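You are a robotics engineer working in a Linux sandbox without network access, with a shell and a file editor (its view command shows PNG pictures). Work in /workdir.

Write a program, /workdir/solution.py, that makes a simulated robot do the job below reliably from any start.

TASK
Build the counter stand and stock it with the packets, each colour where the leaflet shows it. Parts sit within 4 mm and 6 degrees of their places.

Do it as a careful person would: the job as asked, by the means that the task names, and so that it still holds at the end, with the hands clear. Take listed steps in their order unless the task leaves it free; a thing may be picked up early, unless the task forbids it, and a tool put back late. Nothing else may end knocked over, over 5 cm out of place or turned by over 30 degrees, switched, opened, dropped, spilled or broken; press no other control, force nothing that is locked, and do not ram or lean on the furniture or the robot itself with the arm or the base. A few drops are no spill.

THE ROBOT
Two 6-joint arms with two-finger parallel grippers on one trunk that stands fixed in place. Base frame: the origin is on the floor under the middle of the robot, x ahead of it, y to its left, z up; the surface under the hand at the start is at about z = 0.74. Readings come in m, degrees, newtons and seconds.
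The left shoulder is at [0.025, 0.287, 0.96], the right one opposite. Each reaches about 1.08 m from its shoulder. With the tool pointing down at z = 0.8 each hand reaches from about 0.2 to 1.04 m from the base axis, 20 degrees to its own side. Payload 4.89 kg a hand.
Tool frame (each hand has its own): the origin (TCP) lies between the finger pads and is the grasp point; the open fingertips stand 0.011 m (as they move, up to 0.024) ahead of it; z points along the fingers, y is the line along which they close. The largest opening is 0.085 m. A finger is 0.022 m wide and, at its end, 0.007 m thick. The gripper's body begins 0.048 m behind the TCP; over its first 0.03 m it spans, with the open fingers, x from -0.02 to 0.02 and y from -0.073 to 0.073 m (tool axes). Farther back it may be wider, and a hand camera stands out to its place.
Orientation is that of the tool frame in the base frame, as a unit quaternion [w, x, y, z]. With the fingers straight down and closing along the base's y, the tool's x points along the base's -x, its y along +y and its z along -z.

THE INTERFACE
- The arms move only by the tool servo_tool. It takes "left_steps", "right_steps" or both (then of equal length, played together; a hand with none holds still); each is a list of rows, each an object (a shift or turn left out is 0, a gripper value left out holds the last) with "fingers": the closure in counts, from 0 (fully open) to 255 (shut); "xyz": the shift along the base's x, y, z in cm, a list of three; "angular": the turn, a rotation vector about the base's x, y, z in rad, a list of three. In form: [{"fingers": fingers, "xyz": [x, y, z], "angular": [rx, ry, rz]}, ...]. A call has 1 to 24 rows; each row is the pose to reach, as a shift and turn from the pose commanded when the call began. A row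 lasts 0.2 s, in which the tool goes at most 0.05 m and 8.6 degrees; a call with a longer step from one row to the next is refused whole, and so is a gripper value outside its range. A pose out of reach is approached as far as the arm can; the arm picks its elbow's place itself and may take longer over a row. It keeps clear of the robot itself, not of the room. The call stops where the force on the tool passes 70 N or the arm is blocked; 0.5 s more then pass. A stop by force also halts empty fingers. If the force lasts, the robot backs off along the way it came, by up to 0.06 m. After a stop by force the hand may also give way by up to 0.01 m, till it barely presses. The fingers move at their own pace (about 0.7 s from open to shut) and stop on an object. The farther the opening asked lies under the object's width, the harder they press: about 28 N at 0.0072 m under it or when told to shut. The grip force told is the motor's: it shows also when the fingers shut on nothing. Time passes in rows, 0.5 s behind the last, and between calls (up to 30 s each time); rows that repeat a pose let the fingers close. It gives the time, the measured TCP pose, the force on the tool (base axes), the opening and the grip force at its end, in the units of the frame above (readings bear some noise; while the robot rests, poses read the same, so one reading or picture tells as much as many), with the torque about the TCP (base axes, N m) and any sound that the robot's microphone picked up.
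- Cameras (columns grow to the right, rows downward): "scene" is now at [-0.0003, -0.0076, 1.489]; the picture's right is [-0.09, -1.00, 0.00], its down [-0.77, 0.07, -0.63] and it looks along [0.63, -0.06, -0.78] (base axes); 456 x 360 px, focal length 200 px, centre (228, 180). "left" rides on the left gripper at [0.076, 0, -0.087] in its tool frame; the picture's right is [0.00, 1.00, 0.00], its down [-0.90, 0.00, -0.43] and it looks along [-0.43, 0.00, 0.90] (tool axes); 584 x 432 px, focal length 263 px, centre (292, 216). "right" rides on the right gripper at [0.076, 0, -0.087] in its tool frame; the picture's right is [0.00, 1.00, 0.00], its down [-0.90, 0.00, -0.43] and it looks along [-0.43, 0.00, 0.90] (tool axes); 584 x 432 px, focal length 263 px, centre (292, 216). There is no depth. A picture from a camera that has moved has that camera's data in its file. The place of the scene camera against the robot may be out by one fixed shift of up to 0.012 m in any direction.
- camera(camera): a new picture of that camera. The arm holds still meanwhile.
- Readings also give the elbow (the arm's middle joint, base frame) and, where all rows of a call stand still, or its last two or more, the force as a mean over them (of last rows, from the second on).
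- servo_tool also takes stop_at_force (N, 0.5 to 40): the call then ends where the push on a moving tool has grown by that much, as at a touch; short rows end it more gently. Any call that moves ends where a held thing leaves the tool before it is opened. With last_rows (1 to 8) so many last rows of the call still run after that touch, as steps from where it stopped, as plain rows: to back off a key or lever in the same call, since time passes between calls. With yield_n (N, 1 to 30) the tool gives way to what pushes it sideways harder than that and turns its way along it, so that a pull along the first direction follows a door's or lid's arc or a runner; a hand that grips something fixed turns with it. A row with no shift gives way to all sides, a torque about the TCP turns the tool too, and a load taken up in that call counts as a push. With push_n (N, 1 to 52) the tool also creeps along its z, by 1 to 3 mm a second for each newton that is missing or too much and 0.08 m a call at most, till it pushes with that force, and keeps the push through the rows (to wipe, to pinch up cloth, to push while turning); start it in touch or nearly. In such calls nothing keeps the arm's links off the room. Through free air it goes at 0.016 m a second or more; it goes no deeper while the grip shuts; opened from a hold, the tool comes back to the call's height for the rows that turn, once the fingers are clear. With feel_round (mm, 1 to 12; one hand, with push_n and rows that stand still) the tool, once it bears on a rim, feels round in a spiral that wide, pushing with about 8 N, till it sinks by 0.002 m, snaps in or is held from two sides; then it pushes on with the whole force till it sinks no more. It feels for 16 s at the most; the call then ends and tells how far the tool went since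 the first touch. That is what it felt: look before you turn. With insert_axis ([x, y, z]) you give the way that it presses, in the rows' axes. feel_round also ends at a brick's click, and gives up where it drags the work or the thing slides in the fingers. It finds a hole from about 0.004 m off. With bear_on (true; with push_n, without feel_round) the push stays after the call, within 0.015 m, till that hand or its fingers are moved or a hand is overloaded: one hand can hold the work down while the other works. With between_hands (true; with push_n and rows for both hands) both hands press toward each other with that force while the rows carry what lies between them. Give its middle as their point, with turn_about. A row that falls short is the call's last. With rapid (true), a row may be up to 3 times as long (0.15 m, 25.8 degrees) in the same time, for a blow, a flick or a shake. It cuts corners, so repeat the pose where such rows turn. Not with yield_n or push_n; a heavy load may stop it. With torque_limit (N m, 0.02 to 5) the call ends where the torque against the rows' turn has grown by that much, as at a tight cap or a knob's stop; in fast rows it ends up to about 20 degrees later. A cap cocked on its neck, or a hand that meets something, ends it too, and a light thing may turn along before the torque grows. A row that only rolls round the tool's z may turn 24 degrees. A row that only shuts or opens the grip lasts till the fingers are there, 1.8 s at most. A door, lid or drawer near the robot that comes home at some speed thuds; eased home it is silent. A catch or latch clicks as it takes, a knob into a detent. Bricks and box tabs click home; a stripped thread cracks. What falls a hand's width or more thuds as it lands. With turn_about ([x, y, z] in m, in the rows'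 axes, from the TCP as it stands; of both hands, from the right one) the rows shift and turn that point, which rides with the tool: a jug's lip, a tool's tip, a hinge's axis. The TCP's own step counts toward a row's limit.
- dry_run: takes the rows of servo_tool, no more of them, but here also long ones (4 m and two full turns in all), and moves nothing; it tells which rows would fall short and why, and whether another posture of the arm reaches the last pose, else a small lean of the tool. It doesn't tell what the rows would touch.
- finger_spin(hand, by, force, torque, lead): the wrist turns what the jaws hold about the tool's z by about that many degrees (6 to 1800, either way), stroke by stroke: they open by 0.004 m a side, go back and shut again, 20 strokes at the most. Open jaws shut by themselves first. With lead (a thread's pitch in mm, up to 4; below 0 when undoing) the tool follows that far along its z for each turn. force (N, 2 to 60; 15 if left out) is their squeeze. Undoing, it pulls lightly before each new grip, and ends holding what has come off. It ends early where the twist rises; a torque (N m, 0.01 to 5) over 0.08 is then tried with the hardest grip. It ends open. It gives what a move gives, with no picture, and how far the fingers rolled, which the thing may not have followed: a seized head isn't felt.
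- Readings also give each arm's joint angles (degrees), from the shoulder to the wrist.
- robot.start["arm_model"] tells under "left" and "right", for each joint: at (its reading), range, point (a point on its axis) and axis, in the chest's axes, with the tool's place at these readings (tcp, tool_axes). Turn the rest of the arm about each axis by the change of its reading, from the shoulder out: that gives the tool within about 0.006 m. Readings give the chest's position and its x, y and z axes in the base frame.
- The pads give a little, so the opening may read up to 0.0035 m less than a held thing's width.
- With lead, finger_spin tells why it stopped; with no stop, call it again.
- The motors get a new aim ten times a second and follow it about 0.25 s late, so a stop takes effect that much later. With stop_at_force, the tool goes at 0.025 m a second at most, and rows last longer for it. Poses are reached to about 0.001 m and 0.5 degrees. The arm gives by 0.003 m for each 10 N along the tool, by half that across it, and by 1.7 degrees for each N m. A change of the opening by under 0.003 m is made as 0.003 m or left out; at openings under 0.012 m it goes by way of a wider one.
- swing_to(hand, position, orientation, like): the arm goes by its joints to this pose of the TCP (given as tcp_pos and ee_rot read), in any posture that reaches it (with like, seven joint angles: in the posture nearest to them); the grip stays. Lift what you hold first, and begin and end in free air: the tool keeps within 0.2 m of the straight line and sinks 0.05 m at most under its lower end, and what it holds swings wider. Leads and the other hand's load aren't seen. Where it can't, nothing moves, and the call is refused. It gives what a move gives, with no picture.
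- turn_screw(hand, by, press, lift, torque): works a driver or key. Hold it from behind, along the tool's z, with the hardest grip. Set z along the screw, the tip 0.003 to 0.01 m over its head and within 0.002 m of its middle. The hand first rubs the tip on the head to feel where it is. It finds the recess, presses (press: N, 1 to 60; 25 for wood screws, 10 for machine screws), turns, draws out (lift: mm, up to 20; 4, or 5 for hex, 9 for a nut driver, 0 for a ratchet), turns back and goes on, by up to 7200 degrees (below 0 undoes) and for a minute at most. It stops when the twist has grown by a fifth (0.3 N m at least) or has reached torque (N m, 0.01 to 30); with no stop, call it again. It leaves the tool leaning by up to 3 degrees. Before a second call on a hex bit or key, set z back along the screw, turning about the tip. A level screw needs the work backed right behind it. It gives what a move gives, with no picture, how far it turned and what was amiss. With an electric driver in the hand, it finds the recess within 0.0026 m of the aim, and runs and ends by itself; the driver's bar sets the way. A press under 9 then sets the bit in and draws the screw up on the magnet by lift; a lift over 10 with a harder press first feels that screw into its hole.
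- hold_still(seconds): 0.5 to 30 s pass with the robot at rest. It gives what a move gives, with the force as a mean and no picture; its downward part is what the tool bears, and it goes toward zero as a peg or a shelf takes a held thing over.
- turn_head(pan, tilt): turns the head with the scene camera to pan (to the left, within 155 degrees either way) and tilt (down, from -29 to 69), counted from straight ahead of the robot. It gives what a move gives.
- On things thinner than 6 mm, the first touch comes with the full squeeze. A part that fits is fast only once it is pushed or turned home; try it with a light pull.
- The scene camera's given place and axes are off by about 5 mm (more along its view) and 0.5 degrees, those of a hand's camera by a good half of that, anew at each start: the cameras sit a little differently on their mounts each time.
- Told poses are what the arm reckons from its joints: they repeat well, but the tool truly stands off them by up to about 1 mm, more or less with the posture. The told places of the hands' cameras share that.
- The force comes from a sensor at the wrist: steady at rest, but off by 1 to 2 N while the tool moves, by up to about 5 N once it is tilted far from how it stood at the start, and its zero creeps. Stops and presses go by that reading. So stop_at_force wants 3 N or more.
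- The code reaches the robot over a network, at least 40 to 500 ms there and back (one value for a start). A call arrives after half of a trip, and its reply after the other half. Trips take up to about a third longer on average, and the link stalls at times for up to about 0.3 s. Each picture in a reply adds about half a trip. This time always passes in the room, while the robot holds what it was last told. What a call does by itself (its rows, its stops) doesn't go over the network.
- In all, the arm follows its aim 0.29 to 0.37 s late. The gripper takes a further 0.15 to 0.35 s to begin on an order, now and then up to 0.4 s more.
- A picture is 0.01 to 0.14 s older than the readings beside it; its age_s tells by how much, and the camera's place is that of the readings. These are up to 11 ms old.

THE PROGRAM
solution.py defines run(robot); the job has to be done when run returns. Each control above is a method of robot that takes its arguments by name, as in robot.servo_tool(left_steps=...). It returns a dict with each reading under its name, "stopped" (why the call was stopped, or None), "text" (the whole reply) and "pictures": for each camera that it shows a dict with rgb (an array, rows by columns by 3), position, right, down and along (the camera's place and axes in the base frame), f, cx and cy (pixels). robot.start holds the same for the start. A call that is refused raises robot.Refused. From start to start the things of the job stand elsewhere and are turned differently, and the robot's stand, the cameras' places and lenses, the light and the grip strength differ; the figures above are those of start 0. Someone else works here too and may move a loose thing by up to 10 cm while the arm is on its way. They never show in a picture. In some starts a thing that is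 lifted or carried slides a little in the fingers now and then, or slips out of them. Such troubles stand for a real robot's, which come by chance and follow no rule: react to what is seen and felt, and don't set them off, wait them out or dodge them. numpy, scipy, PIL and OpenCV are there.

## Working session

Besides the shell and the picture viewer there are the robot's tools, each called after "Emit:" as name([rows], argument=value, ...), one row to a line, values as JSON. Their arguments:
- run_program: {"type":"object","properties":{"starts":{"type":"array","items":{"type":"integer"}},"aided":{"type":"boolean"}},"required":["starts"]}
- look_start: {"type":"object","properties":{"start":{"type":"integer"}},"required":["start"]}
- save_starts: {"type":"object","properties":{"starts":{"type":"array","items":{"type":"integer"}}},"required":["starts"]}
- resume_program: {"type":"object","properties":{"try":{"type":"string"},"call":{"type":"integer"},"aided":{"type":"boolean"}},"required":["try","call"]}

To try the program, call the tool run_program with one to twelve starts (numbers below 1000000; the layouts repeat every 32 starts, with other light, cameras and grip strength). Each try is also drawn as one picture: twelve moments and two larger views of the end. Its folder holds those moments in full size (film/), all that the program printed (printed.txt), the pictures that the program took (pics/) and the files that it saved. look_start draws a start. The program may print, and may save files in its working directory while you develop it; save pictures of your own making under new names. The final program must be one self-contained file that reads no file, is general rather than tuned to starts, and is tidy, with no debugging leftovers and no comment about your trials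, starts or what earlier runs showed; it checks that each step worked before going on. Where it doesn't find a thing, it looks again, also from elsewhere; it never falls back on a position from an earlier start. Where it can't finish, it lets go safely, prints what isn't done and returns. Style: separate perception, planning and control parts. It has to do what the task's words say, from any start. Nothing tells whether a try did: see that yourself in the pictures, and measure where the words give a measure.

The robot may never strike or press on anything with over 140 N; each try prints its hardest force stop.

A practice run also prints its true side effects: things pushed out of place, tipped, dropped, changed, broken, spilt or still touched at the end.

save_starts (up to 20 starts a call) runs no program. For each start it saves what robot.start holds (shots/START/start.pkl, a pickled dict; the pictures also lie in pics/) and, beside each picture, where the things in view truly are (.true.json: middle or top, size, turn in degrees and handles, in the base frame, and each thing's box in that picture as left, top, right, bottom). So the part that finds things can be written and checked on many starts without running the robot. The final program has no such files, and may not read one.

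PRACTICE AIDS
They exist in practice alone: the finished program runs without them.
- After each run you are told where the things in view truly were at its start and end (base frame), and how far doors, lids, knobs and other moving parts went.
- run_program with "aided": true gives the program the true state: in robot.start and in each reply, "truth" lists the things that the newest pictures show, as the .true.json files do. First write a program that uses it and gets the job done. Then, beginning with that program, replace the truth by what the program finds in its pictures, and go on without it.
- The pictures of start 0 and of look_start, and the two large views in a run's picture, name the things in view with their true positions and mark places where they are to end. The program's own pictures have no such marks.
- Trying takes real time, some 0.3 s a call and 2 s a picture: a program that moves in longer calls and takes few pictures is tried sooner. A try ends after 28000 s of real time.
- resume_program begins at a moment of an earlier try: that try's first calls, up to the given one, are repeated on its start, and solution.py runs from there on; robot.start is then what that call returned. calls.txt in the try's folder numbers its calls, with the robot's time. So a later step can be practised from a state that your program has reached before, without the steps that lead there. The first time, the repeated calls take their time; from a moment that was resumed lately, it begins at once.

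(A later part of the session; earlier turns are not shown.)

```bash
cd /workdir/dev; cat p3_fit.py p4_find.py
```

```text
# =====================================================================================
# The gripper's outline, in the tool frame.
# =====================================================================================

def tip_of(opening):
    """How far the fingertips stand ahead of the TCP at this opening."""
    return float(np.interp(opening, [0, 0.02, 0.04, 0.06, 0.085], [0.024, 0.0235, 0.0215, 0.018, 0.011]))


def gripper_hulls(opening):
    """Corners of convex pieces that cover what a hand's camera sees of its own gripper."""
    half, tip = opening / 2, tip_of(opening)
    hulls = [list(product((-0.02, 0.02), (-0.024, 0.024), (-0.07, -0.048)))]
    for side in (-1, 1):
        def corners(depth, across, along):
            return list(product((-depth, depth), side * np.array(across), along))
        end = corners(0.011, (half, half + 0.007), [tip])
        back = corners(0.011, (half, half + 0.013), [tip - 0.007])
        root = corners(0.011, (half, half + 0.013), [tip - 0.036])
        joint = corners(0.014, (half + 0.002, half + 0.032), (tip - 0.046, tip - 0.052))
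        links = (corners(0.019, (half, half + 0.012), [tip - 0.052]) + corners(0.019, (0.006, 0.02), [-0.076])
                 + corners(0.016, [0.064 + 0.12 * opening], [-0.06 - 0.33 * opening]))
        hulls += [end + back + root, root + joint, joint + links]
    return [np.array(corners) for corners in hulls]


def gripper_spheres(opening):
    """Rows of x, y, z and radius that fill the gripper and its camera."""
    half, tip = opening / 2 / MM, tip_of(opening) / MM
    knuckle, crank = np.array([half + 22, tip - 53]), np.array([56 + 0.12 * half, -63 - 0.52 * half])
    finger = [(x, half + 3.5, tip - 3.5, 3.5) for x in (-7.8, 0, 7.8)]
    finger += [(x, half + 6.5, tip - back, 6.5) for x in (-5, 5) for back in (13, 23, 33)]
    finger += [(x, *spot) for x in (-5, 5) for spot in ((half + 9, tip - 46, 9), (*knuckle, 12))]
    finger += [(0, *(knuckle + share * (crank - knuckle)), 17) for share in (0.5, 1)]
    finger += [(x, half / 2 + 10, tip / 2 - 62, 10) for x in (-10, 10)] + [(0, 12, -68, 20), (0, 22, -90, 24)]
    body = [(0, 0, z, 41) for z in (-130, -170, -210)]
    body += [(85, 0, -98, 24), (55, 0, -114, 12), (-43, 0, -96, 22), (-43, 0, -110, 22)]
    return np.concatenate([finger, np.array(finger) * [1, -1, 1, 1], body]) * MM


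# =====================================================================================
# Perception, first part: pictures, and fitting the parts' edges to them.
# =====================================================================================

MOUNT = shift(0.0763, 0, -0.0866) @ turn("y", -25.49) @ turn("z", 90)


class Camera:
    """A camera, how it truly sits against the place that the robot tells, and its colour cast."""

    def __init__(self, name):
        self.name, self.error, self.gain = name, np.eye(4), None

    def balanced(self, image):
        """The image without the cast, which the first picture of the green table top tells."""
        if self.gain is None:
            both = np.stack(hues(image), -1)[image.max(-1) > 60]
            green = both[(both[:, 1] - both[:, 0] > 0.2) & (np.abs(both - TABLE_HUES).max(1) < 0.13)]
            if len(green) < 0.04 * image[..., 0].size:
                return image
            red, yellow = TABLE_HUES - np.median(green, axis=0)
            self.gain = np.exp([red, 0, -yellow]).astype(np.float32)
        return image * self.gain


class View:
    """One picture. From a hand, it comes with both tools' poses, its own opening and the other arm."""

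    def __init__(self, camera, picture, tools=None, opening=None, other_arm=()):
        self.camera, self.tools = camera, dict(tools or {})
        self.told = shift(*picture["position"])
        axes = np.array([picture["right"], picture["down"], picture["along"]]).T
        self.told[:3, :3] = Rotation.from_matrix(axes).as_matrix()
        self.focal, self.centre = picture["f"], np.array([picture["cx"], picture["cy"]]) - 0.5
        self.image = camera.balanced(cv2.GaussianBlur(picture["rgb"].astype(np.float32), (0, 0), 0.6))
        self.free = np.ones(self.image.shape[:2], np.uint8)
        self._tinted = {}
        if tools:
            tool = self.told @ inverse(MOUNT)
            tool[:3, 3] = tools[camera.name][:3, 3]
            self.tools[camera.name], self.told = tool, tool @ MOUNT
            self._mask_robot(tool, opening, other_arm)

    @property
    def pose(self):
        return self.told @ self.camera.error

    def pixels(self, local):
        return self.focal * local[..., :2] / np.maximum(local[..., 2:], 1e-3) + self.centre

    def project(self, points):
        return self.pixels(apply(inverse(self.pose), points))

    def sample(self, pixels):
        grid = np.asarray(pixels, np.float32)
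        return cv2.remap(self.image, grid[..., 0], grid[..., 1], cv2.INTER_LINEAR)

    def tinted(self, tint):
        if tint not in self._tinted:
            self._tinted[tint] = tint(self.image).astype(np.float32)
        return self._tinted[tint]

    def flattened(self, image, frame, cells, step, free=None):
        """The image laid on a grid in the frame's x-y plane (rows along x), and where it shows."""
        plane = (inverse(self.pose) @ frame)[:3][:, [1, 0, 3]] * [step, step, 1]
        lens = np.array([[self.focal, 0, self.centre[0]], [0, self.focal, self.centre[1]], [0, 0, 1]])
        flat, shown = (cv2.warpPerspective(picture, lens @ plane, (int(cells[1]), int(cells[0])),
                                           flags=cv2.INTER_LINEAR | cv2.WARP_INVERSE_MAP)
                       for picture in (image, self.free if free is None else free))
        depth = np.add.outer(plane[2, 1] * np.arange(cells[0]), plane[2, 0] * np.arange(cells[1]))
        return flat, (shown > 0) & (depth + plane[2, 2] > 0.03)

    def shows(self, pixels):
        columns, rows = np.round(np.clip(pixels, -9, 9999)).astype(int).T
        height, width = self.free.shape
        inside = (columns > 3) & (columns < width - 4) & (rows > 3) & (rows < height - 4)
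        return inside & (self.free[rows.clip(0, height - 1), columns.clip(0, width - 1)] > 0)

    def free_of(self, bodies):
        """The pixels that show neither the robot nor these bodies."""
        free = self.free.copy()
        for body in bodies:
            for corners in body.shape.blocks:
                self._blank(free, apply(body.pose_with(self.tools), lattice(*corners, 0.07)))
        return free

    def _blank(self, mask, points):
        local = apply(inverse(self.pose), points)
        pixels = self.pixels(local[local[:, 2] > 0])
        if len(pixels) > 2:
            cv2.fillConvexPoly(mask, cv2.convexHull(np.round(pixels.clip(-3e4, 3e4)).astype(np.int32)), 0)

    def _mask_robot(self, tool, opening, other_arm):
        for corners in gripper_hulls(opening):
            self._blank(self.free, apply(tool, corners))
        for *centre, radius in other_arm:
            local = apply(inverse(self.pose), centre)
            if local[2] > 0.4 * np.linalg.norm(local):
                size = self.focal * radius * np.linalg.norm(local) / local[2] ** 2
                cv2.circle(self.free, self.pixels(local).round().astype(int).tolist(), round(size), 0, -1)
        self.free = cv2.erode(self.free, np.ones((7, 7), np.uint8))


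@dataclass(eq=False)
class Body:
    """A thing and its pose: in the robot's frame, on another body, or in the named hand's tool frame.

    Of a lost one, the pose is the last one known.
    """
    shape: Shape
    pose: np.ndarray
    parent: "Body" = None
    holder: str = None
    lost: bool = False
    seen: int = 0
    matched: float = 0.0

    def pose_with(self, tools):
        if self.holder is not None:
            return tools[self.holder] @ self.pose
        return self.pose if self.parent is None else self.parent.pose @ self.pose

    @property
    def lying(self):
        """The pose in the robot's frame, of a body that isn't held."""
        return self.pose_with({})

    def free(self, tools=None):
        """Takes the body off its parent or out of its hand, where it is."""
        self.pose, self.parent, self.holder = self.pose_with(tools), None, None


def hidden(points, eye, bodies, tools):
    """Which points the bodies hide from the eye."""
    result = np.zeros(len(points), bool)
    for body in bodies if len(points) else ():
        to_body = inverse(body.pose_with(tools))
        start = apply(to_body, points)
        way = apply(to_body, eye) - start
        way = np.where(np.abs(way) < 1e-9, 1e-9, way)[:, None, :]
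        low = (body.shape.blocks[:, 0] + 1e-4 - start[:, None, :]) / way
        high = (body.shape.blocks[:, 1] - 1e-4 - start[:, None, :]) / way
        enter, leave = np.minimum(low, high).max(2), np.maximum(low, high).min(2)
        result |= ((leave > enter) & (leave > 0.002) & (enter < 1)).any(1)
    return result


@dataclass
class EdgeMatch:
    points: np.ndarray
    normals: np.ndarray
    targets: np.ndarray
    weights: np.ndarray


def visible_edges(body, view, others):
    """The body's edge samples in view: points, their pixels and the outward image normals."""
    pose = body.pose_with(view.tools)
    to_camera = inverse(view.pose) @ pose
    points, tangents, outward = body.shape.edges(inverse(to_camera)[:3, 3], pose[2, :3])
    local = apply(to_camera, points)
    pixels = view.pixels(local)
    along = view.pixels(apply(to_camera, points + MM * tangents)) - pixels
    away = view.pixels(apply(to_camera, points + MM * outward)) - pixels
    normals = unit(along[:, ::-1] * [1, -1])
    normals *= np.sign((normals * away).sum(1))[:, None]
    keep = (local[:, 2] > 0.03) & view.shows(pixels)
    keep &= np.linalg.norm(along, axis=1) > 0.25 * MM * view.focal / np.maximum(local[:, 2], 0.03)
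    bodies = [body] + [other for other in others if other is not body]
    keep[keep] = ~hidden(apply(pose, points[keep]), view.pose[:3, 3], bodies, view.tools)
    return points[keep], pixels[keep], normals[keep]


def edge_strength(shape, points, colours):
    """How strongly each row of colours, taken half a pixel apart, steps off the shape."""
    if shape.light is not None:
        profile = (colours * shape.light(points).reshape(-1, 1, 3)).sum(2)
        return profile[:, :-2] - profile[:, 2:]
    share = np.pad(shape.tint(colours), ((0, 0), (3, 3)), mode="edge")
    gate = share[:, :-8] * (1 if len(shape.rods) else 1 - share[:, 8:])
    gate = cv2.dilate(gate.astype(np.float32), np.ones((1, 5)))
    return 0.7 * np.linalg.norm(colours[:, :-2] - colours[:, 2:], axis=2) * gate


def match_edges(body, view, others, reach):
    """Looks across each edge sample, up to reach pixels, for the edge in the picture."""
    points, pixels, normals = visible_edges(body, view, others)
    if not len(points):
        return None
    offsets = np.arange(-reach - 1.5, reach + 1.51, 0.5)
    colours = view.sample(pixels[:, None, :] + offsets[None, :, None] * normals[:, None, :])
    fall = edge_strength(body.shape, points, colours)
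    before, here, after = fall[:, :-2], fall[:, 1:-1], fall[:, 2:]
    places = offsets[2:-2]
    merit = np.where((here >= before) & (here > after), here, 0) / (1 + (places / reach) ** 2)
    best = merit.argmax(1)
    rows = np.arange(len(points))
    a, b, c = before[rows, best], here[rows, best], after[rows, best]
    place = places[best] + 0.25 * (c - a) / np.maximum(2 * b - a - c, 1e-3)
    strength = np.where(merit[rows, best] > 0, b, 0)
    weights = np.clip((strength - 2.5) / 8.0, 0, 1)
    return EdgeMatch(points, normals, pixels + np.clip(place, -reach, reach)[:, None] * normals, weights)


def edge_errors(match, body, view):
    """Pixel errors across the edges, and how twists of the body, its parent and the camera change them."""
    to_camera = inverse(view.pose) @ body.pose_with(view.tools)
    local = apply(to_camera, match.points)
    errors = ((view.pixels(local) - match.targets) * match.normals).sum(1)
    depth = np.maximum(local[:, 2:], 0.01)
    slope = view.focal / depth * np.c_[match.normals, -(match.normals * local[:, :2]).sum(1) / depth[:, 0]]
    own = slope @ to_camera[:3, :3]
    above = own @ body.pose[:3, :3].T
    return errors, {body: np.c_[own, np.cross(match.points, own)],
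                    body.parent: np.c_[above, np.cross(apply(body.pose, match.points), above)],
                    view.camera: -np.c_[slope, np.cross(local, slope)]}


def sigmas(x=0.0, y=0.0, z=0.0, roll=0.0, pitch=0.0, yaw=0.0):
    """How far (mm, degrees) a pose may be from its guess, along and about its own axes."""
    return np.r_[np.array([x, y, z]) * MM, np.radians([roll, pitch, yaw])]


ROUGH = sigmas(2.5, 2.5, 2.5, 0.4, 0.4, 0.4)
STEADY = sigmas(0.4, 0.4, 0.4, 0.08, 0.08, 0.08)


def fit(freedoms, views, others=(), reaches=(7, 5, 3, 2, 2), cameras=(), sway=STEADY, anchor=None):
    """Fits the poses of bodies, and the errors of cameras, to the edges in the views.

    freedoms maps each body to its sigmas; sway is how far the told pose of each view but the
    anchor may be out. Each body is left with the count of its samples in view and the share
    of them that met an edge.
    """
    bodies = list(freedoms)
    everything = bodies + [other for other in others if other not in freedoms]
    column = {thing: slice(6 * i, 6 * i + 6) for i, thing in enumerate(bodies + list(cameras) + list(views))}
    prior = np.concatenate([freedoms[body] for body in bodies] + [sigmas(3, 3, 3, 0.5, 0.5, 0.5)] * len(cameras)
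                           + [sway * (view is not anchor) for view in views])
    stiffness = 1 / np.maximum(prior, 1e-8) ** 2
    start = {body: body.pose for body in bodies} | {camera: camera.error for camera in cameras}
    told = {view: view.told for view in views}
    state = np.zeros(len(prior))
    for reach in reaches:
        matches = [(body, view, match_edges(body, view, everything, reach)) for view in views for body in bodies]
        for _ in range(3):
            normal, slope = np.diag(stiffness), stiffness * state
            tally = {body: np.zeros(2) for body in bodies}
            for body, view, match in (entry for entry in matches if entry[2] is not None):
                errors, changes = edge_errors(match, body, view)
                changes[view] = changes[view.camera]
                things = [thing for thing in changes if thing in column]
                places = np.r_[tuple(column[thing] for thing in things)]
                rows = np.hstack([changes[thing] for thing in things])
                weights = match.weights / (1 + (errors / (0.25 * reach)) ** 2)
                normal[np.ix_(places, places)] += rows.T @ (rows * weights[:, None])
                slope[places] += rows.T @ (errors * weights)
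                tally[body] += len(errors), ((np.abs(errors) < 1.2) & (match.weights > 0.15)).sum()
            state = state - np.linalg.solve(normal, slope)
            for body in bodies:
                body.pose = start[body] @ twist(state[column[body]])
            for camera in cameras:
                camera.error = start[camera] @ twist(state[column[camera]])
            for view in views:
                view.told = told[view] @ twist(state[column[view]])
    for view in views:
        view.fitted, view.told = view.told, told[view]
    for body in bodies:
        body.seen, body.matched = int(tally[body][0]), tally[body][1] / max(tally[body][0], 1)


def play_in_grip(body):
    """The sigmas of a held body: it may slide along the pads and turn about the closing axis."""
    closing = np.abs(body.pose[1, :3]) > 0.7
    slide = np.where(closing, 0.6, (5, 5, 1) if body.shape is POST else 5)
    return sigmas(*slide, *np.where(closing, 5, 0.6) * (body.shape not in PACKETS))


def play_in_seat(body):
    """The sigmas of a body that has just been let go in its place."""
    if body.shape in PACKETS:
        return sigmas(3, 3, 3)
    return sigmas(1, 1, 1.5, 1, 1, 1 if body.shape.period else 0)


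# =====================================================================================
# Perception, second part: finding the table and the parts.
# =====================================================================================

TABLE_SIZE = np.array([0.8, 1.2])
CELL = 0.002
LAYER = 0.006


def find_table(view):
    """The near right corner of the table top, or None."""
    corner, step = np.array([0.1, -1.1]), 0.005
    share, shown = view.flattened(view.tinted(TABLE_GREEN), shift(*corner, TABLE), (260, 420), step)
    mask = cv2.morphologyEx(((share > 0.4) & shown).astype(np.uint8), cv2.MORPH_OPEN, np.ones((3, 3)))
    _, labels, stats, _ = cv2.connectedComponentsWithStats(mask)
    areas = stats[:, cv2.CC_STAT_AREA] * (np.arange(len(stats)) > 0)
    if areas.max() * step ** 2 < 0.1:
        return None
    return corner + step * np.percentile(np.argwhere(areas[labels] > 0.12 * areas.max()), 0.3, axis=0)


def around(point, radius):
    """A square area, as its lowest and highest x and y."""
    return np.array([point[:2] - radius, point[:2] + radius])


def occupancy(views, tint, corner, cells):
    """For a level grid, how much the views agree that each point has the tint."""
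    flats = [view.flattened(view.tinted(tint), shift(*corner), cells, CELL) for view in views]
    share, shown = (np.array(column) for column in zip(*flats))
    count = shown.sum(0)
    mean = (share * shown).sum(0) / np.maximum(count, 1)
    least = np.where(shown, share, 1).min(0)
    sure = np.minimum(0.4 + 0.3 * count, 1) if len(views) > 1 else 1
    return np.where(count > 0, sure * (mean + least) / 2, 0.3).astype(np.float32)


def template(shape, rest):
    """Points well inside the resting shape, and points just around it."""
    core = np.concatenate([lattice(*(np.array([low, high]) + np.minimum((high - low) / 2, 0.005) * [[1], [-1]]), 0.01)
                           for low, high in shape.blocks])
    halo = lattice(shape.bounds[0] - 0.01, shape.bounds[1] + 0.01, 0.007)
    halo = apply(rest, halo[~within(halo, shape.blocks, 0.007) & within(halo, shape.blocks, 0.013)])
    core = apply(rest, core)
    halo = halo[(halo[:, 2] > core[:, 2].min() - 0.004) & (halo[:, 2] < core[:, 2].max() + 0.015)]
    draw = np.random.default_rng(0)
    far = np.linalg.norm(halo[:, :2] - core[:, :2].mean(0), axis=1) ** 4
    return core[draw.permutation(len(core))[:90]], halo[draw.choice(len(halo), 90, p=far / far.sum())]


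def candidates(shape, views, rests, area, count):
    """The poses, resting in one of the given ways within the area, that the colours suit best."""
    pad = int(np.linalg.norm(np.abs(shape.bounds).max(0) + 0.02) / CELL)
    spots = np.ceil((area[1] - area[0]) / CELL).astype(int)
    stride = 1 if shape is POST else 2
    layers, found = {}, []

    def layer(index):
        if index not in layers:
            layers[index] = occupancy(views, shape.tint, (*(area[0] - pad * CELL), TABLE + index * LAYER),
                                      spots + 2 * pad)
        return layers[index]

    def mean_at(points):
        cells = np.round((points - TABLE * UP) / [CELL, CELL, LAYER]).astype(int) + [pad, pad, 0]
        return sum(layer(k)[i:i + spots[0]:stride, j:j + spots[1]:stride] for i, j, k in cells) / len(cells)

    for rest in rests:
        core, halo = template(shape, rest)
        yaws = np.arange(0, max(shape.period if lean_of(rest) < 5 else 360, 1), 4)
        scores = np.array([mean_at(apply(turn("z", yaw), core)) - 0.8 * mean_at(apply(turn("z", yaw), halo))
                           for yaw in yaws])
        peaks = (scores == maximum_filter(scores, (7, 9, 9), mode=("wrap", "nearest", "nearest"))) & (scores > 0.15)
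        found += [(scores[k, i, j], upright(*(area[0] + CELL * stride * np.array([i, j])), 0, yaws[k]) @ rest)
                  for k, i, j in np.argwhere(peaks)]
    return sorted(found, key=lambda entry: -entry[0])[:count]


def overlap(a, b):
    """The share of one body that lies in or right at the other."""
    return within(apply(inverse(b.lying) @ a.lying, a.shape.skin), b.shape.blocks, 0.002).mean()


def find_parts(shape, views, rests, area, count, known=(), fixtures=()):
    """Up to count bodies of the shape, other than the known ones, that the views bear out."""
    tried = []
    for score, pose in candidates(shape, views, rests, area, 4 + 3 * count):
        body = Body(shape, pose)
        if all(overlap(body, other) < 0.5 for other in known):
            fit({body: sigmas(5, 5, 2, 1, 1, 4 if shape.period else 0)}, views, [*known, *fixtures], sway=ROUGH)
            tried.append((body.matched + score, body))
    found = []
    for merit, body in sorted(tried, key=lambda entry: -entry[0]):
        if merit > (1.3 if shape is POST else 0.95) and body.seen > 40 and all(overlap(body, other) < 0.15 for other in found + list(known)):
            body.merit = merit
            found.append(body)
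    return found[:count]
```

```bash
cd /workdir/dev; cat p4_packets.py p5_kin.py p6_plan.py
```

```text
# =====================================================================================
# Perception, third part: the packets and the leaflet.
# =====================================================================================

STICKER_HEIGHT, FILM_HEIGHT = 0.017, 0.0085


def band_mean(image, inner, outer, quarter=None):
    """At each cell, the mean over a ring around it, or over a quarter of that; radii are in cells."""
    span = np.arange(-int(outer), int(outer) + 1)
    places = span[:, None] + 1j * span[None, :]
    kernel = (np.abs(places) >= inner) & (np.abs(places) <= outer)
    if quarter is not None:
        kernel &= np.abs(np.angle(places * 1j ** quarter)) <= np.pi / 4
    return cv2.filter2D(image.astype(np.float32), -1, (kernel / kernel.sum()).astype(np.float32))


def sticker_likeness(shape, views, masks, frame, cells):
    """For a level grid, how much the views show the shape's sticker there, from 0 to 1."""
    total, count = 0, 0
    for view, mask in zip(views, masks):
        flat, shown = view.flattened(view.image, frame, cells, CELL, mask)
        mix = flat @ shape.light(None)
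        beside = np.sort([band_mean(mix, 7.5, 11, quarter) for quarter in range(4)], axis=0)[2:].mean(0)
        contrast = np.clip((band_mean(mix, 0, 5.5) - beside) / 30, 0, 1)
        whole = band_mean(shown, 0, 8) > 0.97
        total = total + whole * contrast * band_mean(shape.tint(flat), 0, 5.5) ** 2
        count = count + whole
    return total / np.maximum(count, 1)


def find_packets(shape, views, floor, area, known=(), covers=()):
    """The likely packets of the shape, other than the known ones, at about this height; the best first."""
    masks = [view.free_of(covers) for view in views]
    corner = area[0] - 0.025
    cells = np.ceil((area[1] + 0.025 - corner) / CELL).astype(int)
    likeness = sticker_likeness(shape, views, masks, shift(*corner, floor + STICKER_HEIGHT), cells)
    peaks = np.argwhere((likeness == maximum_filter(likeness, 25)) & (likeness > 0.25))
    found = [Body(shape, shift(*(corner + CELL * peak), floor))
             for peak in sorted(peaks, key=lambda cell: -likeness[tuple(cell)])]
    return [body for body in found if all(gap(body.pose, other.lying)[0] > 0.03 for other in known)]


def film_yaw(body, views):
    """The turn of the packet's clear film, within a quarter turn.

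    Creases and glints roughen the picture inside the film's square; outside, it is smooth.
    """
    step, half = 0.0005, 100
    frame = shift(*apply(body.lying, FILM_HEIGHT * UP)) @ shift(-half * step, -half * step)
    span = (np.arange(2 * half + 1) - half) * step
    places = span[:, None] + 1j * span[None, :]
    yaws = np.arange(-45, 45)
    scores = np.zeros(len(yaws))
    for view in views:
        grey, shown = view.flattened(np.log(view.image.mean(2) + 20), frame, places.shape, step)
        rough = np.abs(cv2.GaussianBlur(grey, (0, 0), 1.2) - cv2.GaussianBlur(grey, (0, 0), 2.4))
        shown &= np.abs(places) > 0.024
        if shown.mean() < 0.3:
            continue
        rough = np.minimum(rough / np.median(rough[shown]), 4)
        for index, yaw in enumerate(yaws):
            turned = places * np.exp(-1j * np.radians(yaw))
            out = np.maximum(np.abs(turned.real), np.abs(turned.imag)) - 0.030
            weights = np.tanh(-out / MM) * np.exp(-(out / 0.006) ** 2) * shown
            scores[index] += (weights * (rough - 1.5)).sum() / np.abs(weights).sum()
    return float(yaws[scores.argmax()])


LEAFLET_FACE = turn("y", -90) @ turn("z", -90)
PANEL_PITCH = np.array([0.0232, 0.0266])


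def read_panel(view, leaflet):
    """The packet shapes that the leaflet's view from above shows, in rows from the front, or None.

    That view is the one place where a lattice of three by three spots holds three of each colour.
    """
    step = 0.001
    flat, shown = view.flattened(view.image, leaflet.pose @ LEAFLET_FACE @ shift(0, -0.02), (270, 200), step)
    redness = hues(flat)[0]
    spots = (band_mean(redness, 0, 3) - 0.5 * band_mean(redness, 7, 9)) * (band_mean(shown, 0, 9) > 0.97)
    best, rows = 0.15, None
    for scale in np.arange(0.88, 1.13, 0.03):
        offsets = np.round(np.array(list(product((-1, 0, 1), repeat=2)))[:, ::-1] * PANEL_PITCH * scale / step)
        nine = np.stack([np.roll(spots, -offset.astype(int), (0, 1))[32:-32, 32:-32] for offset in offsets], -1)
        ranked = np.sort(nine, axis=-1)
        margins = np.minimum(ranked[..., 3] - ranked[..., 2], ranked[..., 6] - ranked[..., 5])
        if margins.max() > best:
            best, values = margins.max(), nine.reshape(-1, 9)[margins.argmax()]
            rows = [[PACKETS[rank // 3] for rank in row] for row in values.argsort().argsort().reshape(3, 3)]
    return rows


# =====================================================================================
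# Planning, first part: what the arms reach.
# =====================================================================================

@dataclass
class Posture:
    slack: float
    roll: float
    bend: float
    joints: np.ndarray


class Arm:
    """The elbow-up posture of one arm for a tool pose, in closed form."""

    def __init__(self, model, chest):
        points, axes = np.array(model["point"]), np.array(model["axis"])
        across = axes[1]
        self.shoulder = np.array(chest) + points[0]
        self.offset = (points[6] - points[0]) @ across
        self.upper, self.fore = (np.linalg.norm(np.cross(points[j] - points[i], across))
                                 for i, j in ((1, 3), (3, 4)))
        self.wrist = abs((points[6] - points[5]) @ axes[5])
        self.hand = abs((np.array(model["tcp"]) - points[5]) @ axes[6])

    def posture(self, tool):
        """Slack is how much farther the arm could stretch; joints run from the elbow out."""
        along = tool[:3, 2]
        centre = tool[:3, 3] - self.hand * along
        reach = centre - self.shoulder
        heading = np.arctan2(reach[1], reach[0]) - np.arcsin(
            self.offset / max(np.hypot(*reach[:2]), abs(self.offset)))
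        across = np.array([-np.sin(heading), np.cos(heading), 0.0])
        outward = unit(np.cross(along, across))
        knuckle = centre - self.wrist * outward
        forearm_end = knuckle - self.offset * across
        span = forearm_end - self.shoulder
        length = np.linalg.norm(span)
        part = np.clip((length ** 2 + self.upper ** 2 - self.fore ** 2) / (2 * length), 0, self.upper)
        elbow = (self.shoulder + part * unit(span)
                 + np.sqrt(self.upper ** 2 - part ** 2) * unit(np.cross(span, across)))
        roll = np.degrees(np.arctan2(np.cross(across, tool[:3, 1]) @ along, across @ tool[:3, 1]))
        return Posture(self.upper + self.fore - length, roll, np.degrees(np.arcsin(along @ across)),
                       np.array([elbow, forearm_end, knuckle, centre]))

    def reaches(self, tool, slack=0.012):
        posture = self.posture(tool)
        return slack < posture.slack < 0.56 and abs(posture.roll) < 168 and abs(posture.bend) < 62

    def line(self, start, end, shares):
        """Poses along a straight way, turning the way round that the wrist allows."""
        spin = Rotation.from_matrix(end[:3, :3] @ start[:3, :3].T).as_rotvec()

        def along(steps):
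            poses = np.tile(np.eye(4), (len(steps), 1, 1))
            poses[:, :3, 3] = start[:3, 3] + np.outer(steps, end[:3, 3] - start[:3, 3])
            poses[:, :3, :3] = Rotation.from_rotvec(np.outer(steps, spin)).as_matrix() @ start[:3, :3]
            return poses

        if np.linalg.norm(spin) > 0.2:
            rolls = [self.posture(pose).roll for pose in along(np.linspace(0, 1, 7))]
            if np.abs(np.diff(rolls)).max() > 180:
                spin = spin - 2 * np.pi * unit(spin)
        return along(shares(np.linalg.norm(end[:3, 3] - start[:3, 3]), np.degrees(np.linalg.norm(spin))))

    def spheres(self, tool, opening):
        """Rows of x, y, z and radius that fill the gripper, the wrist and the forearm."""
        elbow, end, knuckle, centre = self.posture(tool).joints
        links = [(*(elbow + share * (end - elbow)), 0.052) for share in (0.2, 0.4, 0.6, 0.8)]
        links += [(*point, 0.06) for point in (end, (end + knuckle) / 2, knuckle, (knuckle + centre) / 2, centre)]
        gripper = gripper_spheres(opening)
        return np.concatenate([np.c_[apply(tool, gripper[:, :3]), gripper[:, 3]], links, [(*elbow, 0.075)]])


# =====================================================================================
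# Planning, second part: free space, routes, viewpoints and grips.
# =====================================================================================

class Space:
    """Boxes and spheres to keep clear of."""

    def __init__(self, bodies, tools=None, spheres=()):
        self.bodies, self.tools = list(bodies), tools
        self.spheres = np.reshape(spheres, (-1, 4))
        frames = [inverse(body.pose_with(tools) @ shift(*corners.mean(0)))
                  for body in bodies for corners in body.shape.blocks]
        self.turns = np.array([frame[:3, :3] for frame in frames]).reshape(-1, 3).T
        self.shifts = np.array([frame[:3, 3] for frame in frames])
        self.halves = np.concatenate([np.diff(body.shape.blocks, axis=1)[:, 0] / 2 for body in bodies])

    def clearance(self, spheres):
        """The least gap that the spheres leave; to the other arm, 15 mm of it don't count."""
        local = (spheres[:, :3] @ self.turns).reshape(len(spheres), -1, 3) + self.shifts
        beyond = np.abs(local) - self.halves
        distances = np.linalg.norm(np.maximum(beyond, 0), axis=2) + np.minimum(beyond.max(2), 0)
        between = cdist(spheres[:, :3], self.spheres[:, :3]) - self.spheres[:, 3] - 0.015
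        return float((np.c_[distances, between] - spheres[:, 3:]).min())

    def in_sight(self, points, eye):
        """The share of the points that nothing hides from the eye."""
        rays = unit(eye - points)
        offsets = self.spheres[None, :, :3] - points[:, None, :]
        ahead = np.clip((offsets * rays[:, None, :]).sum(2), 0, np.linalg.norm(eye - points, axis=1)[:, None])
        behind_arm = np.linalg.norm(offsets - ahead[..., None] * rays[:, None, :], axis=2) < self.spheres[:, 3]
        return 1 - (behind_arm.any(1) | hidden(points, eye, self.bodies, self.tools)).mean()


@dataclass
class Mover:
    """An arm, with the opening of its gripper and the body that it holds."""
    arm: Arm
    opening: float
    load: Body = None

    def spheres(self, tool):
        spheres = self.arm.spheres(tool, self.opening)
        if self.load is None:
            return spheres
        skin = apply(tool @ self.load.pose, self.load.shape.skin)
        return np.concatenate([spheres, np.c_[skin, np.zeros(len(skin))]])

    def passes(self, space, poses, margin):
        """Whether the straight ways between the poses are within reach and clear by the margin."""
        def shares(distance, angle):
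            count = int(max(distance / 0.02, angle / 8)) + 1
            return np.arange(1, count + 1) / count

        tools = [tool for start, end in zip(poses, poses[1:]) for tool in self.arm.line(start, end, shares)]
        tools = tools[len(tools) // 2::3] + tools
        return all(self.arm.reaches(tool, 0.006) and space.clearance(self.spheres(tool)) > margin for tool in tools)

    def route(self, space, start, goal):
        """Poses that lead to the goal by the lowest clear way, or None."""
        margin = min([0.018] + [space.clearance(self.spheres(tool)) - 0.002 for tool in (start, goal)])
        if self.passes(space, [start, goal], margin):
            return [goal]

        def raised(tool, height, back):
            toward = unit((self.arm.shoulder - tool[:3, 3]) * [1, 1, 0])
            return moved(tool, *(back * toward + max(height - tool[2, 3], 0) * UP))

        lowest = min(start[2, 3], goal[2, 3])
        options = product(np.arange(lowest + 0.025, 1.17, 0.025), (0, 0.06, 0.14), (0, 0.06, 0.14))
        for height, first, second in sorted(options, key=lambda o: o[0] + o[1] + o[2]):
            poses = [start, raised(start, height, first), raised(goal, height, second), goal]
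            if all(self.arm.reaches(tool, 0.006) for tool in poses[1:]) and self.passes(space, poses, margin):
                return [pose for before, pose in zip(poses, poses[1:]) if max(gap(before, pose)) > 1e-4]
        return None


def sighting(target, distance, heading, slant):
    """The tool pose whose camera sees the target, clear of the fingers, along a ray slanted off the vertical."""
    tool = turn("z", heading) @ turn("y", 17 - slant) @ DOWN
    ray = (turn("z", heading) @ turn("y", -slant))[:3, :3] @ -UP
    tool[:3, 3] = np.asarray(target) - distance * ray - tool[:3, :3] @ MOUNT[:3, 3]
    return tool


def viewpoints(mover, space, points, distance, heading, slant, period=360):
    """Clear tool poses from which the points are seen, those most like the wished one first."""
    target, options = points.mean(0), []
    for turned, slanted, scale in product(range(-165, 181, 15), (0, -10, 10, -20, 20, -30), (1, 1.25, 0.8)):
        cost = abs(wrap(turned - heading, period)) + 1.5 * abs(slanted) + 60 * abs(scale - 1) + 0.05 * abs(turned)
        options.append((cost, turned, slant + slanted, distance * scale))
    put_off = []
    for _, turned, slanted, away in sorted(options)[:260]:
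        tool = sighting(target, away, turned, slanted)
        if slanted < 70 and mover.arm.reaches(tool) and space.clearance(mover.spheres(tool)) > 0.02:
            if space.in_sight(points, (tool @ MOUNT)[:3, 3]) > 0.7:
                yield tool
            else:
                put_off.append(tool)
    yield from put_off


@dataclass
class Grasp:
    """The tool's pose in a part's frame, the part's width there and the opening to come and go with."""
    tool: np.ndarray
    width: float
    opening: float
    cost: float


def pinch(point, heading, tilt, width, opening, cost=0.0, beyond=19):
    """A grasp from above, tilted about the closing axis, with the fingertips so far beyond a point (mm)."""
    tool = shift(*np.array(point) * MM) @ turn("z", heading) @ turn("y", -tilt) @ DOWN
    tool = tool @ shift(z=beyond * MM - tip_of(width * MM))
    return Grasp(tool, width * MM, opening * MM, cost + abs(tilt) * (1.0 if tilt > 0 else 1.5))


GRASPS = {
    SIDE: [pinch((x, 0, z), heading, tilt, 6, 28, abs(x - 15) + 1.5 * (z - 62))
           for x, z, heading, tilt in product((15, 30), (62, 68, 74), (0, 180), (0, 12, 24, 36, 45, -15, -30))],
    SHELF: [pinch((0, y, 21.5 + 0.15 * abs(tilt)), heading, tilt, 74, 85, abs(y))
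            for y, heading, tilt in product((0, -25, 25), (90, -90), (0, 15, -15))]
    + [pinch((0, y, 24 + 0.15 * abs(tilt)), heading, tilt, 4, 26, 40)
       for y, heading, tilt in product((-35, 35), (0, 180), (0, 15, 25))],
    POST: [pinch((0, 0, z), heading, tilt, 12, 32, z - 100)
           for z, heading, tilt in product((100, 110), range(0, 360, 30), (0, 15, 30, 42, 54))],
    HEADER: [pinch((0, y, 43), heading, tilt, 14, 36, 0.7 * abs(y))
             for y, heading, tilt in product((0, -30, 30, -55, 55), (90, -90), (0, 15, 30, 42, -15, -30, -42))],
}
PACKET_GRASPS = [pinch(apply(turn("z", heading), (x, 0, z + 0.1 * abs(tilt))), heading, tilt, width, width + room,
                       2 * abs(x) + 30 * (width - 58) + 10 * (z - 3.5) + 4 * (12 - room), beyond=0)
                 for (heading, width), tilt, x, z, room in product(((0, 58), (180, 58), (90, 60), (-90, 60)),
                                                                   (0, 12, 25, -12), (0, 9, -9), (3.5, 5.5), (12, 6))]
GRASPS |= dict.fromkeys(PACKETS, PACKET_GRASPS)


@dataclass
class Move:
    """How one arm takes a body and in which of its like poses it leaves it."""
    arm: Arm
    grasp: Grasp
    seat: np.ndarray


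def headroom(body, tool, opening):
    """How far the open fingers must rise to stand clear above the body."""
    spheres = gripper_spheres(opening)
    lowest = (apply(tool, spheres[:, :3])[:, 2] - spheres[:, 3]).min()
    return apply(body.lying, body.shape.skin)[:, 2].max() + 0.02 - lowest


def moves(arms, body, grasps, seats, lift, space):
    """The ways of bringing the body to one of the seats that are within reach and clear, best first.

    The space holds everything but the body itself.
    """
    def strain(arm, tool, rise):
        if not (arm.reaches(tool) and arm.reaches(moved(tool, z=rise))):
            return np.inf
        posture = arm.posture(tool)
        return 600 * max(0.07 - posture.slack, 0) + 0.4 * max(abs(posture.roll) - 100, 0)

    def gap_left(arm, tool, opening, rise):
        return min(space.clearance(arm.spheres(moved(tool, z=z), opening)) for z in (0, rise / 3, 2 * rise / 3, rise))

    options = []
    for arm, grasp in product(arms, grasps):
        take = body.lying @ grasp.tool
        rise = headroom(body, take, grasp.opening)
        cost = grasp.cost + strain(arm, take, rise)
        for seat in seats if cost < np.inf and take[2, 2] < 0 else ():
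            put = seat @ grasp.tool
            total = cost + strain(arm, put, max(rise, lift)) + 0.1 * gap(take, put)[1]
            if total < np.inf:
                options.append((total, take, put, rise, Move(arm, grasp, seat)))
    tight = []
    for _, take, put, rise, move in sorted(options, key=lambda option: option[0]):
        left = min(gap_left(move.arm, tool, move.grasp.opening, rise) for tool in (take, put))
        if left > 0.002:
            yield move
        elif left > 0:
            tight.append(move)
    yield from tight
```

```bash
cd /workdir/dev; cat p7_hand.py p8_crew.py p9_a_survey.py
```

```text
# =====================================================================================
# Control, first part: the hands.
# =====================================================================================

class Setback(Exception):
    """A step did not work out."""


def counts_for(opening):
    return int(np.clip(round(255 * (1 - opening / 0.085)), 0, 255))


class Hand:
    """One arm with its gripper and camera."""

    def __init__(self, robot, name, readings):
        self.robot, self.name, self.readings = robot, name, readings
        self.side = 1 if name == "left" else -1
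        self.arm = Arm(readings["arm_model"][name], readings["chest position"])
        self.camera = Camera(name)
        self.aim = self.pose
        self.load, self.grip_width = None, None

    @property
    def pose(self):
        w, x, y, z = self.readings[self.name + "_ee_rot"]
        pose = shift(*self.readings[self.name + "_tcp_pos"])
        pose[:3, :3] = Rotation.from_quat([x, y, z, w]).as_matrix()
        return pose

    @property
    def opening(self):
        return self.readings[self.name + "_width"]

    @property
    def force(self):
        return np.array(self.readings[self.name + "_force"])

    def play(self, poses, fingers=None, **options):
        """Runs one row for each pose; tells why the call stopped, or None."""
        rows = []
        for pose in poses:
            spin = Rotation.from_matrix(pose[:3, :3] @ self.aim[:3, :3].T).as_rotvec()
            rows.append({"xyz": (100 * (pose[:3, 3] - self.aim[:3, 3])).tolist(), "angular": spin.tolist()})
            if fingers is not None:
                rows[-1]["fingers"] = fingers
        reply = self.robot.servo_tool(**{self.name + "_steps": rows}, **options)
        self.readings.update(reply)
        distance, angle = gap(self.pose, poses[-1])
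        self.aim = self.pose if reply["stopped"] or distance > 0.02 or angle > 5 else poses[-1]
        if self.load is not None and self.opening < self.grip_width - 0.003:
            body = self.give_up()
            body.lost = True
            raise Setback(f"the {body.shape.name} slipped out of the {self.name} hand")
        return reply["stopped"]

    def take_up(self, body):
        body.pose, body.holder = inverse(self.pose) @ body.pose, self.name
        self.load, self.grip_width = body, self.opening

    def give_up(self):
        body, self.load = self.load, None
        body.free({self.name: self.pose})
        return body

    def way(self, targets, pace):
        """Row poses through the targets, easing out of and into each."""
        def shares(distance, angle):
            count = max(1, int(np.ceil(1.25 * max(distance / pace, angle / 8.0))))
            steps = np.arange(1, count + 1) / count
            return steps - 0.22 * np.sin(2 * np.pi * steps) / (2 * np.pi)

        starts = [self.aim] + list(targets[:-1])
        return [pose for start, end in zip(starts, targets) for pose in self.arm.line(start, end, shares)]

    def go(self, *targets, pace=0.045, fingers=None):
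        """Moves through free air, and makes sure that the hand arrives."""
        poses = self.way(targets, pace) + [targets[-1]]
        for part in np.array_split(np.array(poses), int(np.ceil(len(poses) / 22))):
            stopped = self.play(part, fingers)
            if stopped:
                raise Setback(f"the {self.name} hand {stopped}")
        distance, angle = gap(self.pose, targets[-1])
        if distance > 0.004 or angle > 2:
            self.aim = self.pose
            raise Setback(f"the {self.name} hand fell short by {distance / MM:.0f} mm")

    def feel_down(self, goal, heights, force):
        """Lowers the tool through these heights over the goal; tells whether it met that force."""
        poses = np.array([moved(goal, z=height) for height in heights])
        return any(self.play(part, stop_at_force=force) for part in np.array_split(poses, (len(poses) + 23) // 24))

    def set_opening(self, opening):
        self.play([self.aim], counts_for(opening))


# =====================================================================================
# Control, second part: both hands among the things on the table.
# =====================================================================================

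OPEN = 0.085


class Scene:
    """What is known of the things on the table."""

    def __init__(self):
        self.corner = self.base = self.leaflet = self.packet_tray = None
        self.fixtures, self.loose, self.mounted = [], [], {}

    @property
    def area(self):
        return np.array([self.corner + 0.03, self.corner + TABLE_SIZE - 0.03])

    def things(self, *but):
        return [body for body in (self.base, *self.mounted.values(), *self.loose)
                if body is not None and not body.lost and body not in but]

    def bodies(self, *but):
        return self.things(*but) + self.fixtures

    def stand(self):
        """The base and what is mounted on it, with how far each may be from where it was last seen."""
        play = {SIDE: sigmas(0.3, 0.3, 0.2, 0.7, 0.1, 0.2), SHELF: sigmas(0.4, 0.4, 0.3, 0.1, 0.2, 0.2),
                POST: sigmas(0.3, 0.3, 0.3, 0.7, 0.7), HEADER: sigmas(1, 1, 0.3, 0.1, 0.7, 0.4)}
        return {self.base: sigmas(2, 2, 1, 0.15, 0.15, 0.5)} | {
            body: play.get(body.shape, sigmas(0.5, 0.5, 0.5)) for body in self.mounted.values()}

    def mount(self, place, body, pose):
        self.loose.remove(body)
        self.mounted[place], body.parent, body.pose = body, self.base, pose

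    def unmount(self, place):
        body = self.mounted.pop(place)
        body.free()
        self.loose.append(body)
        return body

    def nominal(self, place):
        """The like pose of the place that the mounted part is nearest to."""
        return min(place.seats(), key=lambda seat: gap(seat, self.mounted[place].pose)[1])

    def target(self, place, seat):
        """Where on the base the part is to sit, given how the parts that carry it truly stand."""
        if not place.supports:
            return seat
        pins = [np.array([place.pose[0, 3], support.pose[1, 3], place.pose[2, 3] + place.depth])
                for support in place.supports]
        right, left = (apply(self.mounted[support].pose @ inverse(self.nominal(support)), pin)
                       for support, pin in zip(place.supports, pins))
        offset = (right + left - sum(pins)) / 2
        return moved(seat, *offset[:2]) @ turn("z", np.degrees(np.arctan2(right[0] - left[0], left[1] - right[1])))

    def sits(self, place):
        """Whether the last fit showed the thing in its place."""
        body = self.mounted[place]
        offset = inverse(self.nominal(place)) @ body.pose
        if body.shape in PACKETS:
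            near = (np.abs(offset[:3, 3]) < (0.0055, 0.0055, 0.003)).all()
        else:
            angle = gap(offset, np.eye(4))[1] if body.shape.period else lean_of(offset)
            near = np.linalg.norm(offset[:3, 3]) < 0.0035 and angle < 4
        return near and body.matched > 0.5

    def floor_at(self, point):
        """The height at which a packet lies there."""
        inside = np.abs(apply(inverse(self.packet_tray.pose), point)[:2]) < PACKET_TRAY.bounds[1, :2]
        return TRAY_FLOOR if inside.all() else TABLE

    def resting_places(self, body):
        """Poses in which the body could rest on free table top, the nearest to the base's front first."""
        others = Space([other for other in self.bodies(body) if other.shape is not ROOM], {})
        radius = np.linalg.norm(body.shape.bounds[1] - body.shape.middle) + 0.03
        spots = lattice(self.corner + (radius, 0.25), self.corner + TABLE_SIZE - 0.2, 0.03)
        front = apply(self.base.pose, (-0.25, 0, 0))[:2]
        taken = []
        for spot in sorted(spots, key=lambda spot: np.linalg.norm(spot - front)):
            apart = all(np.linalg.norm(spot - other) > 0.15 for other in taken)
            if len(taken) < 3 and apart and others.clearance(np.array([[*spot, TABLE + 0.005, radius]])) > 0:
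                taken.append(spot)
                for rest, yaw in product(RESTS[body.shape], range(0, 360, 45)):
                    yield upright(*spot, TABLE, yaw) @ rest


class Crew:
    """Moves the hands without touching anything, and looks with them."""

    def __init__(self, robot, scene):
        self.robot, self.scene = robot, scene
        readings = dict(robot.start)
        self.hands = [Hand(robot, name, readings) for name in ("left", "right")]

    def other(self, hand):
        return self.hands[hand is self.hands[0]]

    def hand_of(self, arm):
        return next(hand for hand in self.hands if hand.arm is arm)

    def nearest(self, point):
        """The hands, the one whose shoulder is nearer to the point first."""
        return sorted(self.hands, key=lambda hand: np.linalg.norm(hand.arm.shoulder - point))

    @property
    def tools(self):
        return {hand.name: hand.pose for hand in self.hands}

    def space(self, hand, alone=False):
        """What the hand has to keep clear of; alone, as if the other arm weren't there."""
        other = self.other(hand)
        arm = () if alone else other.arm.spheres(other.pose, other.opening)
        return Space(self.scene.bodies(hand.load), self.tools, arm)

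    def try_travel(self, hand, goal, opening=None):
        mover, space = Mover(hand.arm, opening or hand.opening, hand.load), self.space(hand)
        if space.clearance(mover.spheres(goal)) < 0.002:
            return False
        route = mover.route(space, hand.aim, goal)
        if route is not None:
            hand.go(*route, fingers=opening and counts_for(opening))
        return route is not None

    def travel(self, hand, goal, opening=None):
        """Brings the hand to the goal, sending the other one aside if it is in the way."""
        if self.try_travel(hand, goal, opening):
            return
        self.park(self.other(hand))
        if not self.try_travel(hand, goal, opening):
            self.park(hand)
            if not self.try_travel(hand, goal, opening):
                raise Setback(f"no clear way for the {hand.name} hand")

    def park(self, hand):
        y = 0.56 if hand.side > 0 else max(-0.52, self.scene.corner[1] + 0.24)
        for x, z in ((0.44, 1.04), (0.5, 1.1)):
            if self.try_travel(hand, shift(x, y, z) @ DOWN):
                return

    def withdraw(self, hand):
        """Lifts the hand straight up until it and its load are clear of things."""
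        mover, space = Mover(hand.arm, hand.opening, hand.load), self.space(hand, alone=True)
        tools = [tool for tool in (moved(hand.pose, z=z) for z in np.arange(0.02, 0.13, 0.01))
                 if hand.arm.reaches(tool, 0.004)]
        if tools:
            hand.go(next((tool for tool in tools if space.clearance(mover.spheres(tool)) > 0.012), tools[-1]),
                    pace=0.012)

    def look(self, hand):
        other = self.other(hand)
        picture = self.robot.camera(camera=hand.name)["pictures"][hand.name]
        return View(hand.camera, picture, self.tools, hand.opening, other.arm.spheres(other.pose, other.opening))

    def face(self, hand, points, distance, heading, slant, period=360):
        """Brings the empty hand's camera to see the points about as wished; tells whether it could."""
        options = viewpoints(Mover(hand.arm, OPEN), self.space(hand), points, distance, heading, slant, period)
        return any(self.try_travel(hand, tool, OPEN) for tool in islice(options, 5))

    def inspect(self, hand, points, distance, wishes):
        """Pictures of the points, one for each wished heading and slant, with the other hand aside."""
        other = self.other(hand)
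        if np.linalg.norm((other.pose[:3, 3] - points.mean(0))[:2]) < distance + 0.2:
            self.park(other)
        return [self.look(hand) for wish in wishes if self.face(hand, points, distance, *wish)]


# =====================================================================================
# The job, first part: getting to know the table, and looking for things again.
# =====================================================================================

LOOKOUTS = [(1, 0.37, 1.02), (-1, 0.48, 0.52), (-1, 0.35, 0.33), (-1, 0.2, 0.34), (1, 0.48, 0.82)]
MORE_LOOKOUTS = [(1, 0.22, 0.9), (1, 0.25, 0.66), (1, 0.5, 1.08), (-1, 0.5, 0.3), (-1, 0.3, 0.6)]


class Survey:
    """Finds the table and the things on it, learns how the hands' cameras sit, and reads the leaflet."""

    def __init__(self, crew):
        self.crew, self.scene = crew, crew.scene
        self.views, self.spare = [], list(MORE_LOOKOUTS)

    def carry_out(self):
        scene = self.scene
        scene.corner = self.table_corner()
        room = Body(ROOM, shift(*scene.corner, TABLE))
        scene.fixtures = [room, Body(UNKNOWN, room.pose)]
        self.views = [self.look_out(*lookout) for lookout in LOOKOUTS]
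        scene.base, = self.find(BASE, 1, TABLE)
        self.calibrate()
        for shape, count in ((SHELF, 2), (SIDE, 2), (HEADER, 1), (POST, 2)):
            scene.loose += sorted(self.find(shape, count, TRAY_FLOOR), key=lambda body: body.pose[1, 3])
        for _ in range(2):
            self.furnish(room)
            fit({body: sigmas(2, 2, 0.3, 0.05, 0.05, 1.5) for body in scene.loose}, self.views, scene.bodies())
        self.furnish(room)
        for shape in PACKETS:
            found = find_packets(shape, self.views, TRAY_FLOOR, scene.area, covers=self.covers())
            scene.loose += (found + [Body(shape, scene.packet_tray.pose, lost=True) for _ in range(3)])[:3]

    def furnish(self, room):
        """Stands the parts upright, and sets their holders, their trays and the leaflet around them."""
        scene = self.scene
        for body in scene.loose:
            yaw = wrap(yaw_of(body.pose), 180) if body.shape is HEADER else yaw_of(body.pose)
            body.pose = upright(*body.pose[:2, 3], TRAY_FLOOR, yaw)
        side, header = (moved(next(body.pose for body in scene.loose if body.shape is shape), z=TABLE - TRAY_FLOOR)
                        for shape in (SIDE, HEADER))
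        scene.packet_tray = Body(PACKET_TRAY, header @ shift(-0.13))
        scene.leaflet = Body(LEAFLET, shift(*header[:3, 3]) @ shift(0.035, -0.04) @ turn("y", 26))
        scene.fixtures = [room, scene.packet_tray, scene.leaflet, Body(CLOTH, scene.base.pose),
                          Body(PARTS_TRAY, side @ shift(0.058, -0.082))]
        scene.fixtures += [Body(HOLDERS[body.shape], body.pose) for body in scene.loose if body.shape in HOLDERS]

    def covers(self):
        """The bodies that could be mistaken for a sticker or hide one."""
        return [body for body in self.scene.things() if body.shape not in PACKETS] + [self.scene.leaflet]

    def table_corner(self):
        robot, camera = self.crew.robot, Camera("scene")
        corner = find_table(View(camera, robot.start["pictures"]["scene"]))
        for tilt in (55, 45):
            if corner is None:
                robot.turn_head(pan=0, tilt=tilt)
                corner = find_table(View(camera, robot.camera(camera="scene")["pictures"]["scene"]))
        if corner is None:
            raise Setback("the table was not found")
        return corner

    def look_out(self, side, x, y):
        hand = self.crew.hands[side < 0]
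        self.crew.travel(hand, shift(min(self.scene.corner[0] + x, 0.72), self.scene.corner[1] + y, 1.07) @ DOWN, OPEN)
        return self.crew.look(hand)

    def find(self, shape, count, floor):
        while True:
            found = find_parts(shape, self.views, [shift(z=floor)], self.scene.area, count, self.scene.things())
            if len(found) == count:
                return found
            if not self.spare:
                raise Setback(f"a {shape.name} was not found")
            self.views.append(self.look_out(*self.spare.pop(0)))

    def calibrate(self):
        base = self.scene.base
        middle = apply(base.pose, [[0, 0, 0.015]])
        for hand in self.crew.hands:
            wishes = [(hand.side * heading, slant) for heading, slant in ((45, 10), (-35, 45), (-110, 20))]
            self.views += self.crew.inspect(hand, middle, 0.32, wishes)
        fit({base: sigmas(5, 5, 0.7, 0.1, 0.1, 1)}, self.views, reaches=(8, 6, 5, 4, 3, 3, 2),
            cameras=[hand.camera for hand in self.crew.hands])
        if base.matched < 0.6:
            raise Setback("the pictures of the base don't agree")

    def read_leaflet(self):
        """The places of the packets."""
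        leaflet = self.scene.leaflet
        panel = apply(leaflet.pose @ LEAFLET_FACE, lattice(np.array([0.12, 0.03, 0.004]), [0.19, 0.1, 0.004], 0.04))
        for distance, *wish in ((0.28, -15, 40), (0.24, -35, 45), (0.34, 0, 50), (0.28, -30, 25)):
            for view in self.crew.inspect(self.crew.nearest(panel[0])[0], panel, distance, [wish]):
                rows = read_panel(view, leaflet)
                if rows is not None:
                    return pockets(rows)
        raise Setback("the leaflet could not be read")

    def seek(self, body):
        """Finds a lost body again: around its last place, then all over the table."""
        spot = np.r_[apply(body.pose, body.shape.middle)[:2], TABLE + 0.03]
        hand = self.crew.nearest(spot)[0]
        wishes = [(hand.side * heading, slant) for heading, slant in ((0, 20), (-70, 25), (60, 15))]
        views = self.crew.inspect(hand, spot[None], 0.34, wishes)
        if views and self.identify(body, views, around(spot, 0.17)):
            return
        for lookouts in (LOOKOUTS, MORE_LOOKOUTS):
            views += [self.look_out(*lookout) for lookout in lookouts]
            if self.identify(body, views, self.scene.area):
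                return
        raise Setback(f"the {body.shape.name} was not found")

    def identify(self, body, views, area):
        scene, shape = self.scene, body.shape
        if shape in PACKETS:
            found = find_packets(shape, views, TRAY_FLOOR, area, scene.things(), self.covers())
        else:
            rests = [moved(rest, z=TRAY_FLOOR) for rest in RESTS[shape]]
            found = find_parts(shape, views, rests, area, 1, scene.things(), scene.fixtures)
        if found:
            body.pose, body.lost = found[0].pose, False
        return bool(found)

    def check_stand(self):
        """Looks the stand over from both sides, and fits all of it to what shows."""
        middle = apply(self.scene.base.pose, [[0.01, 0, 0.07]])
        views = [view for hand in self.crew.hands if hand.load is None
                 for view in self.crew.inspect(hand, middle, 0.3, [(-40 * hand.side, 40), (0, 15)])]
        loosened = {body: 3 * play for body, play in self.scene.stand().items()}
        fit(loosened, views, self.scene.bodies(), sway=ROUGH / 3)
```

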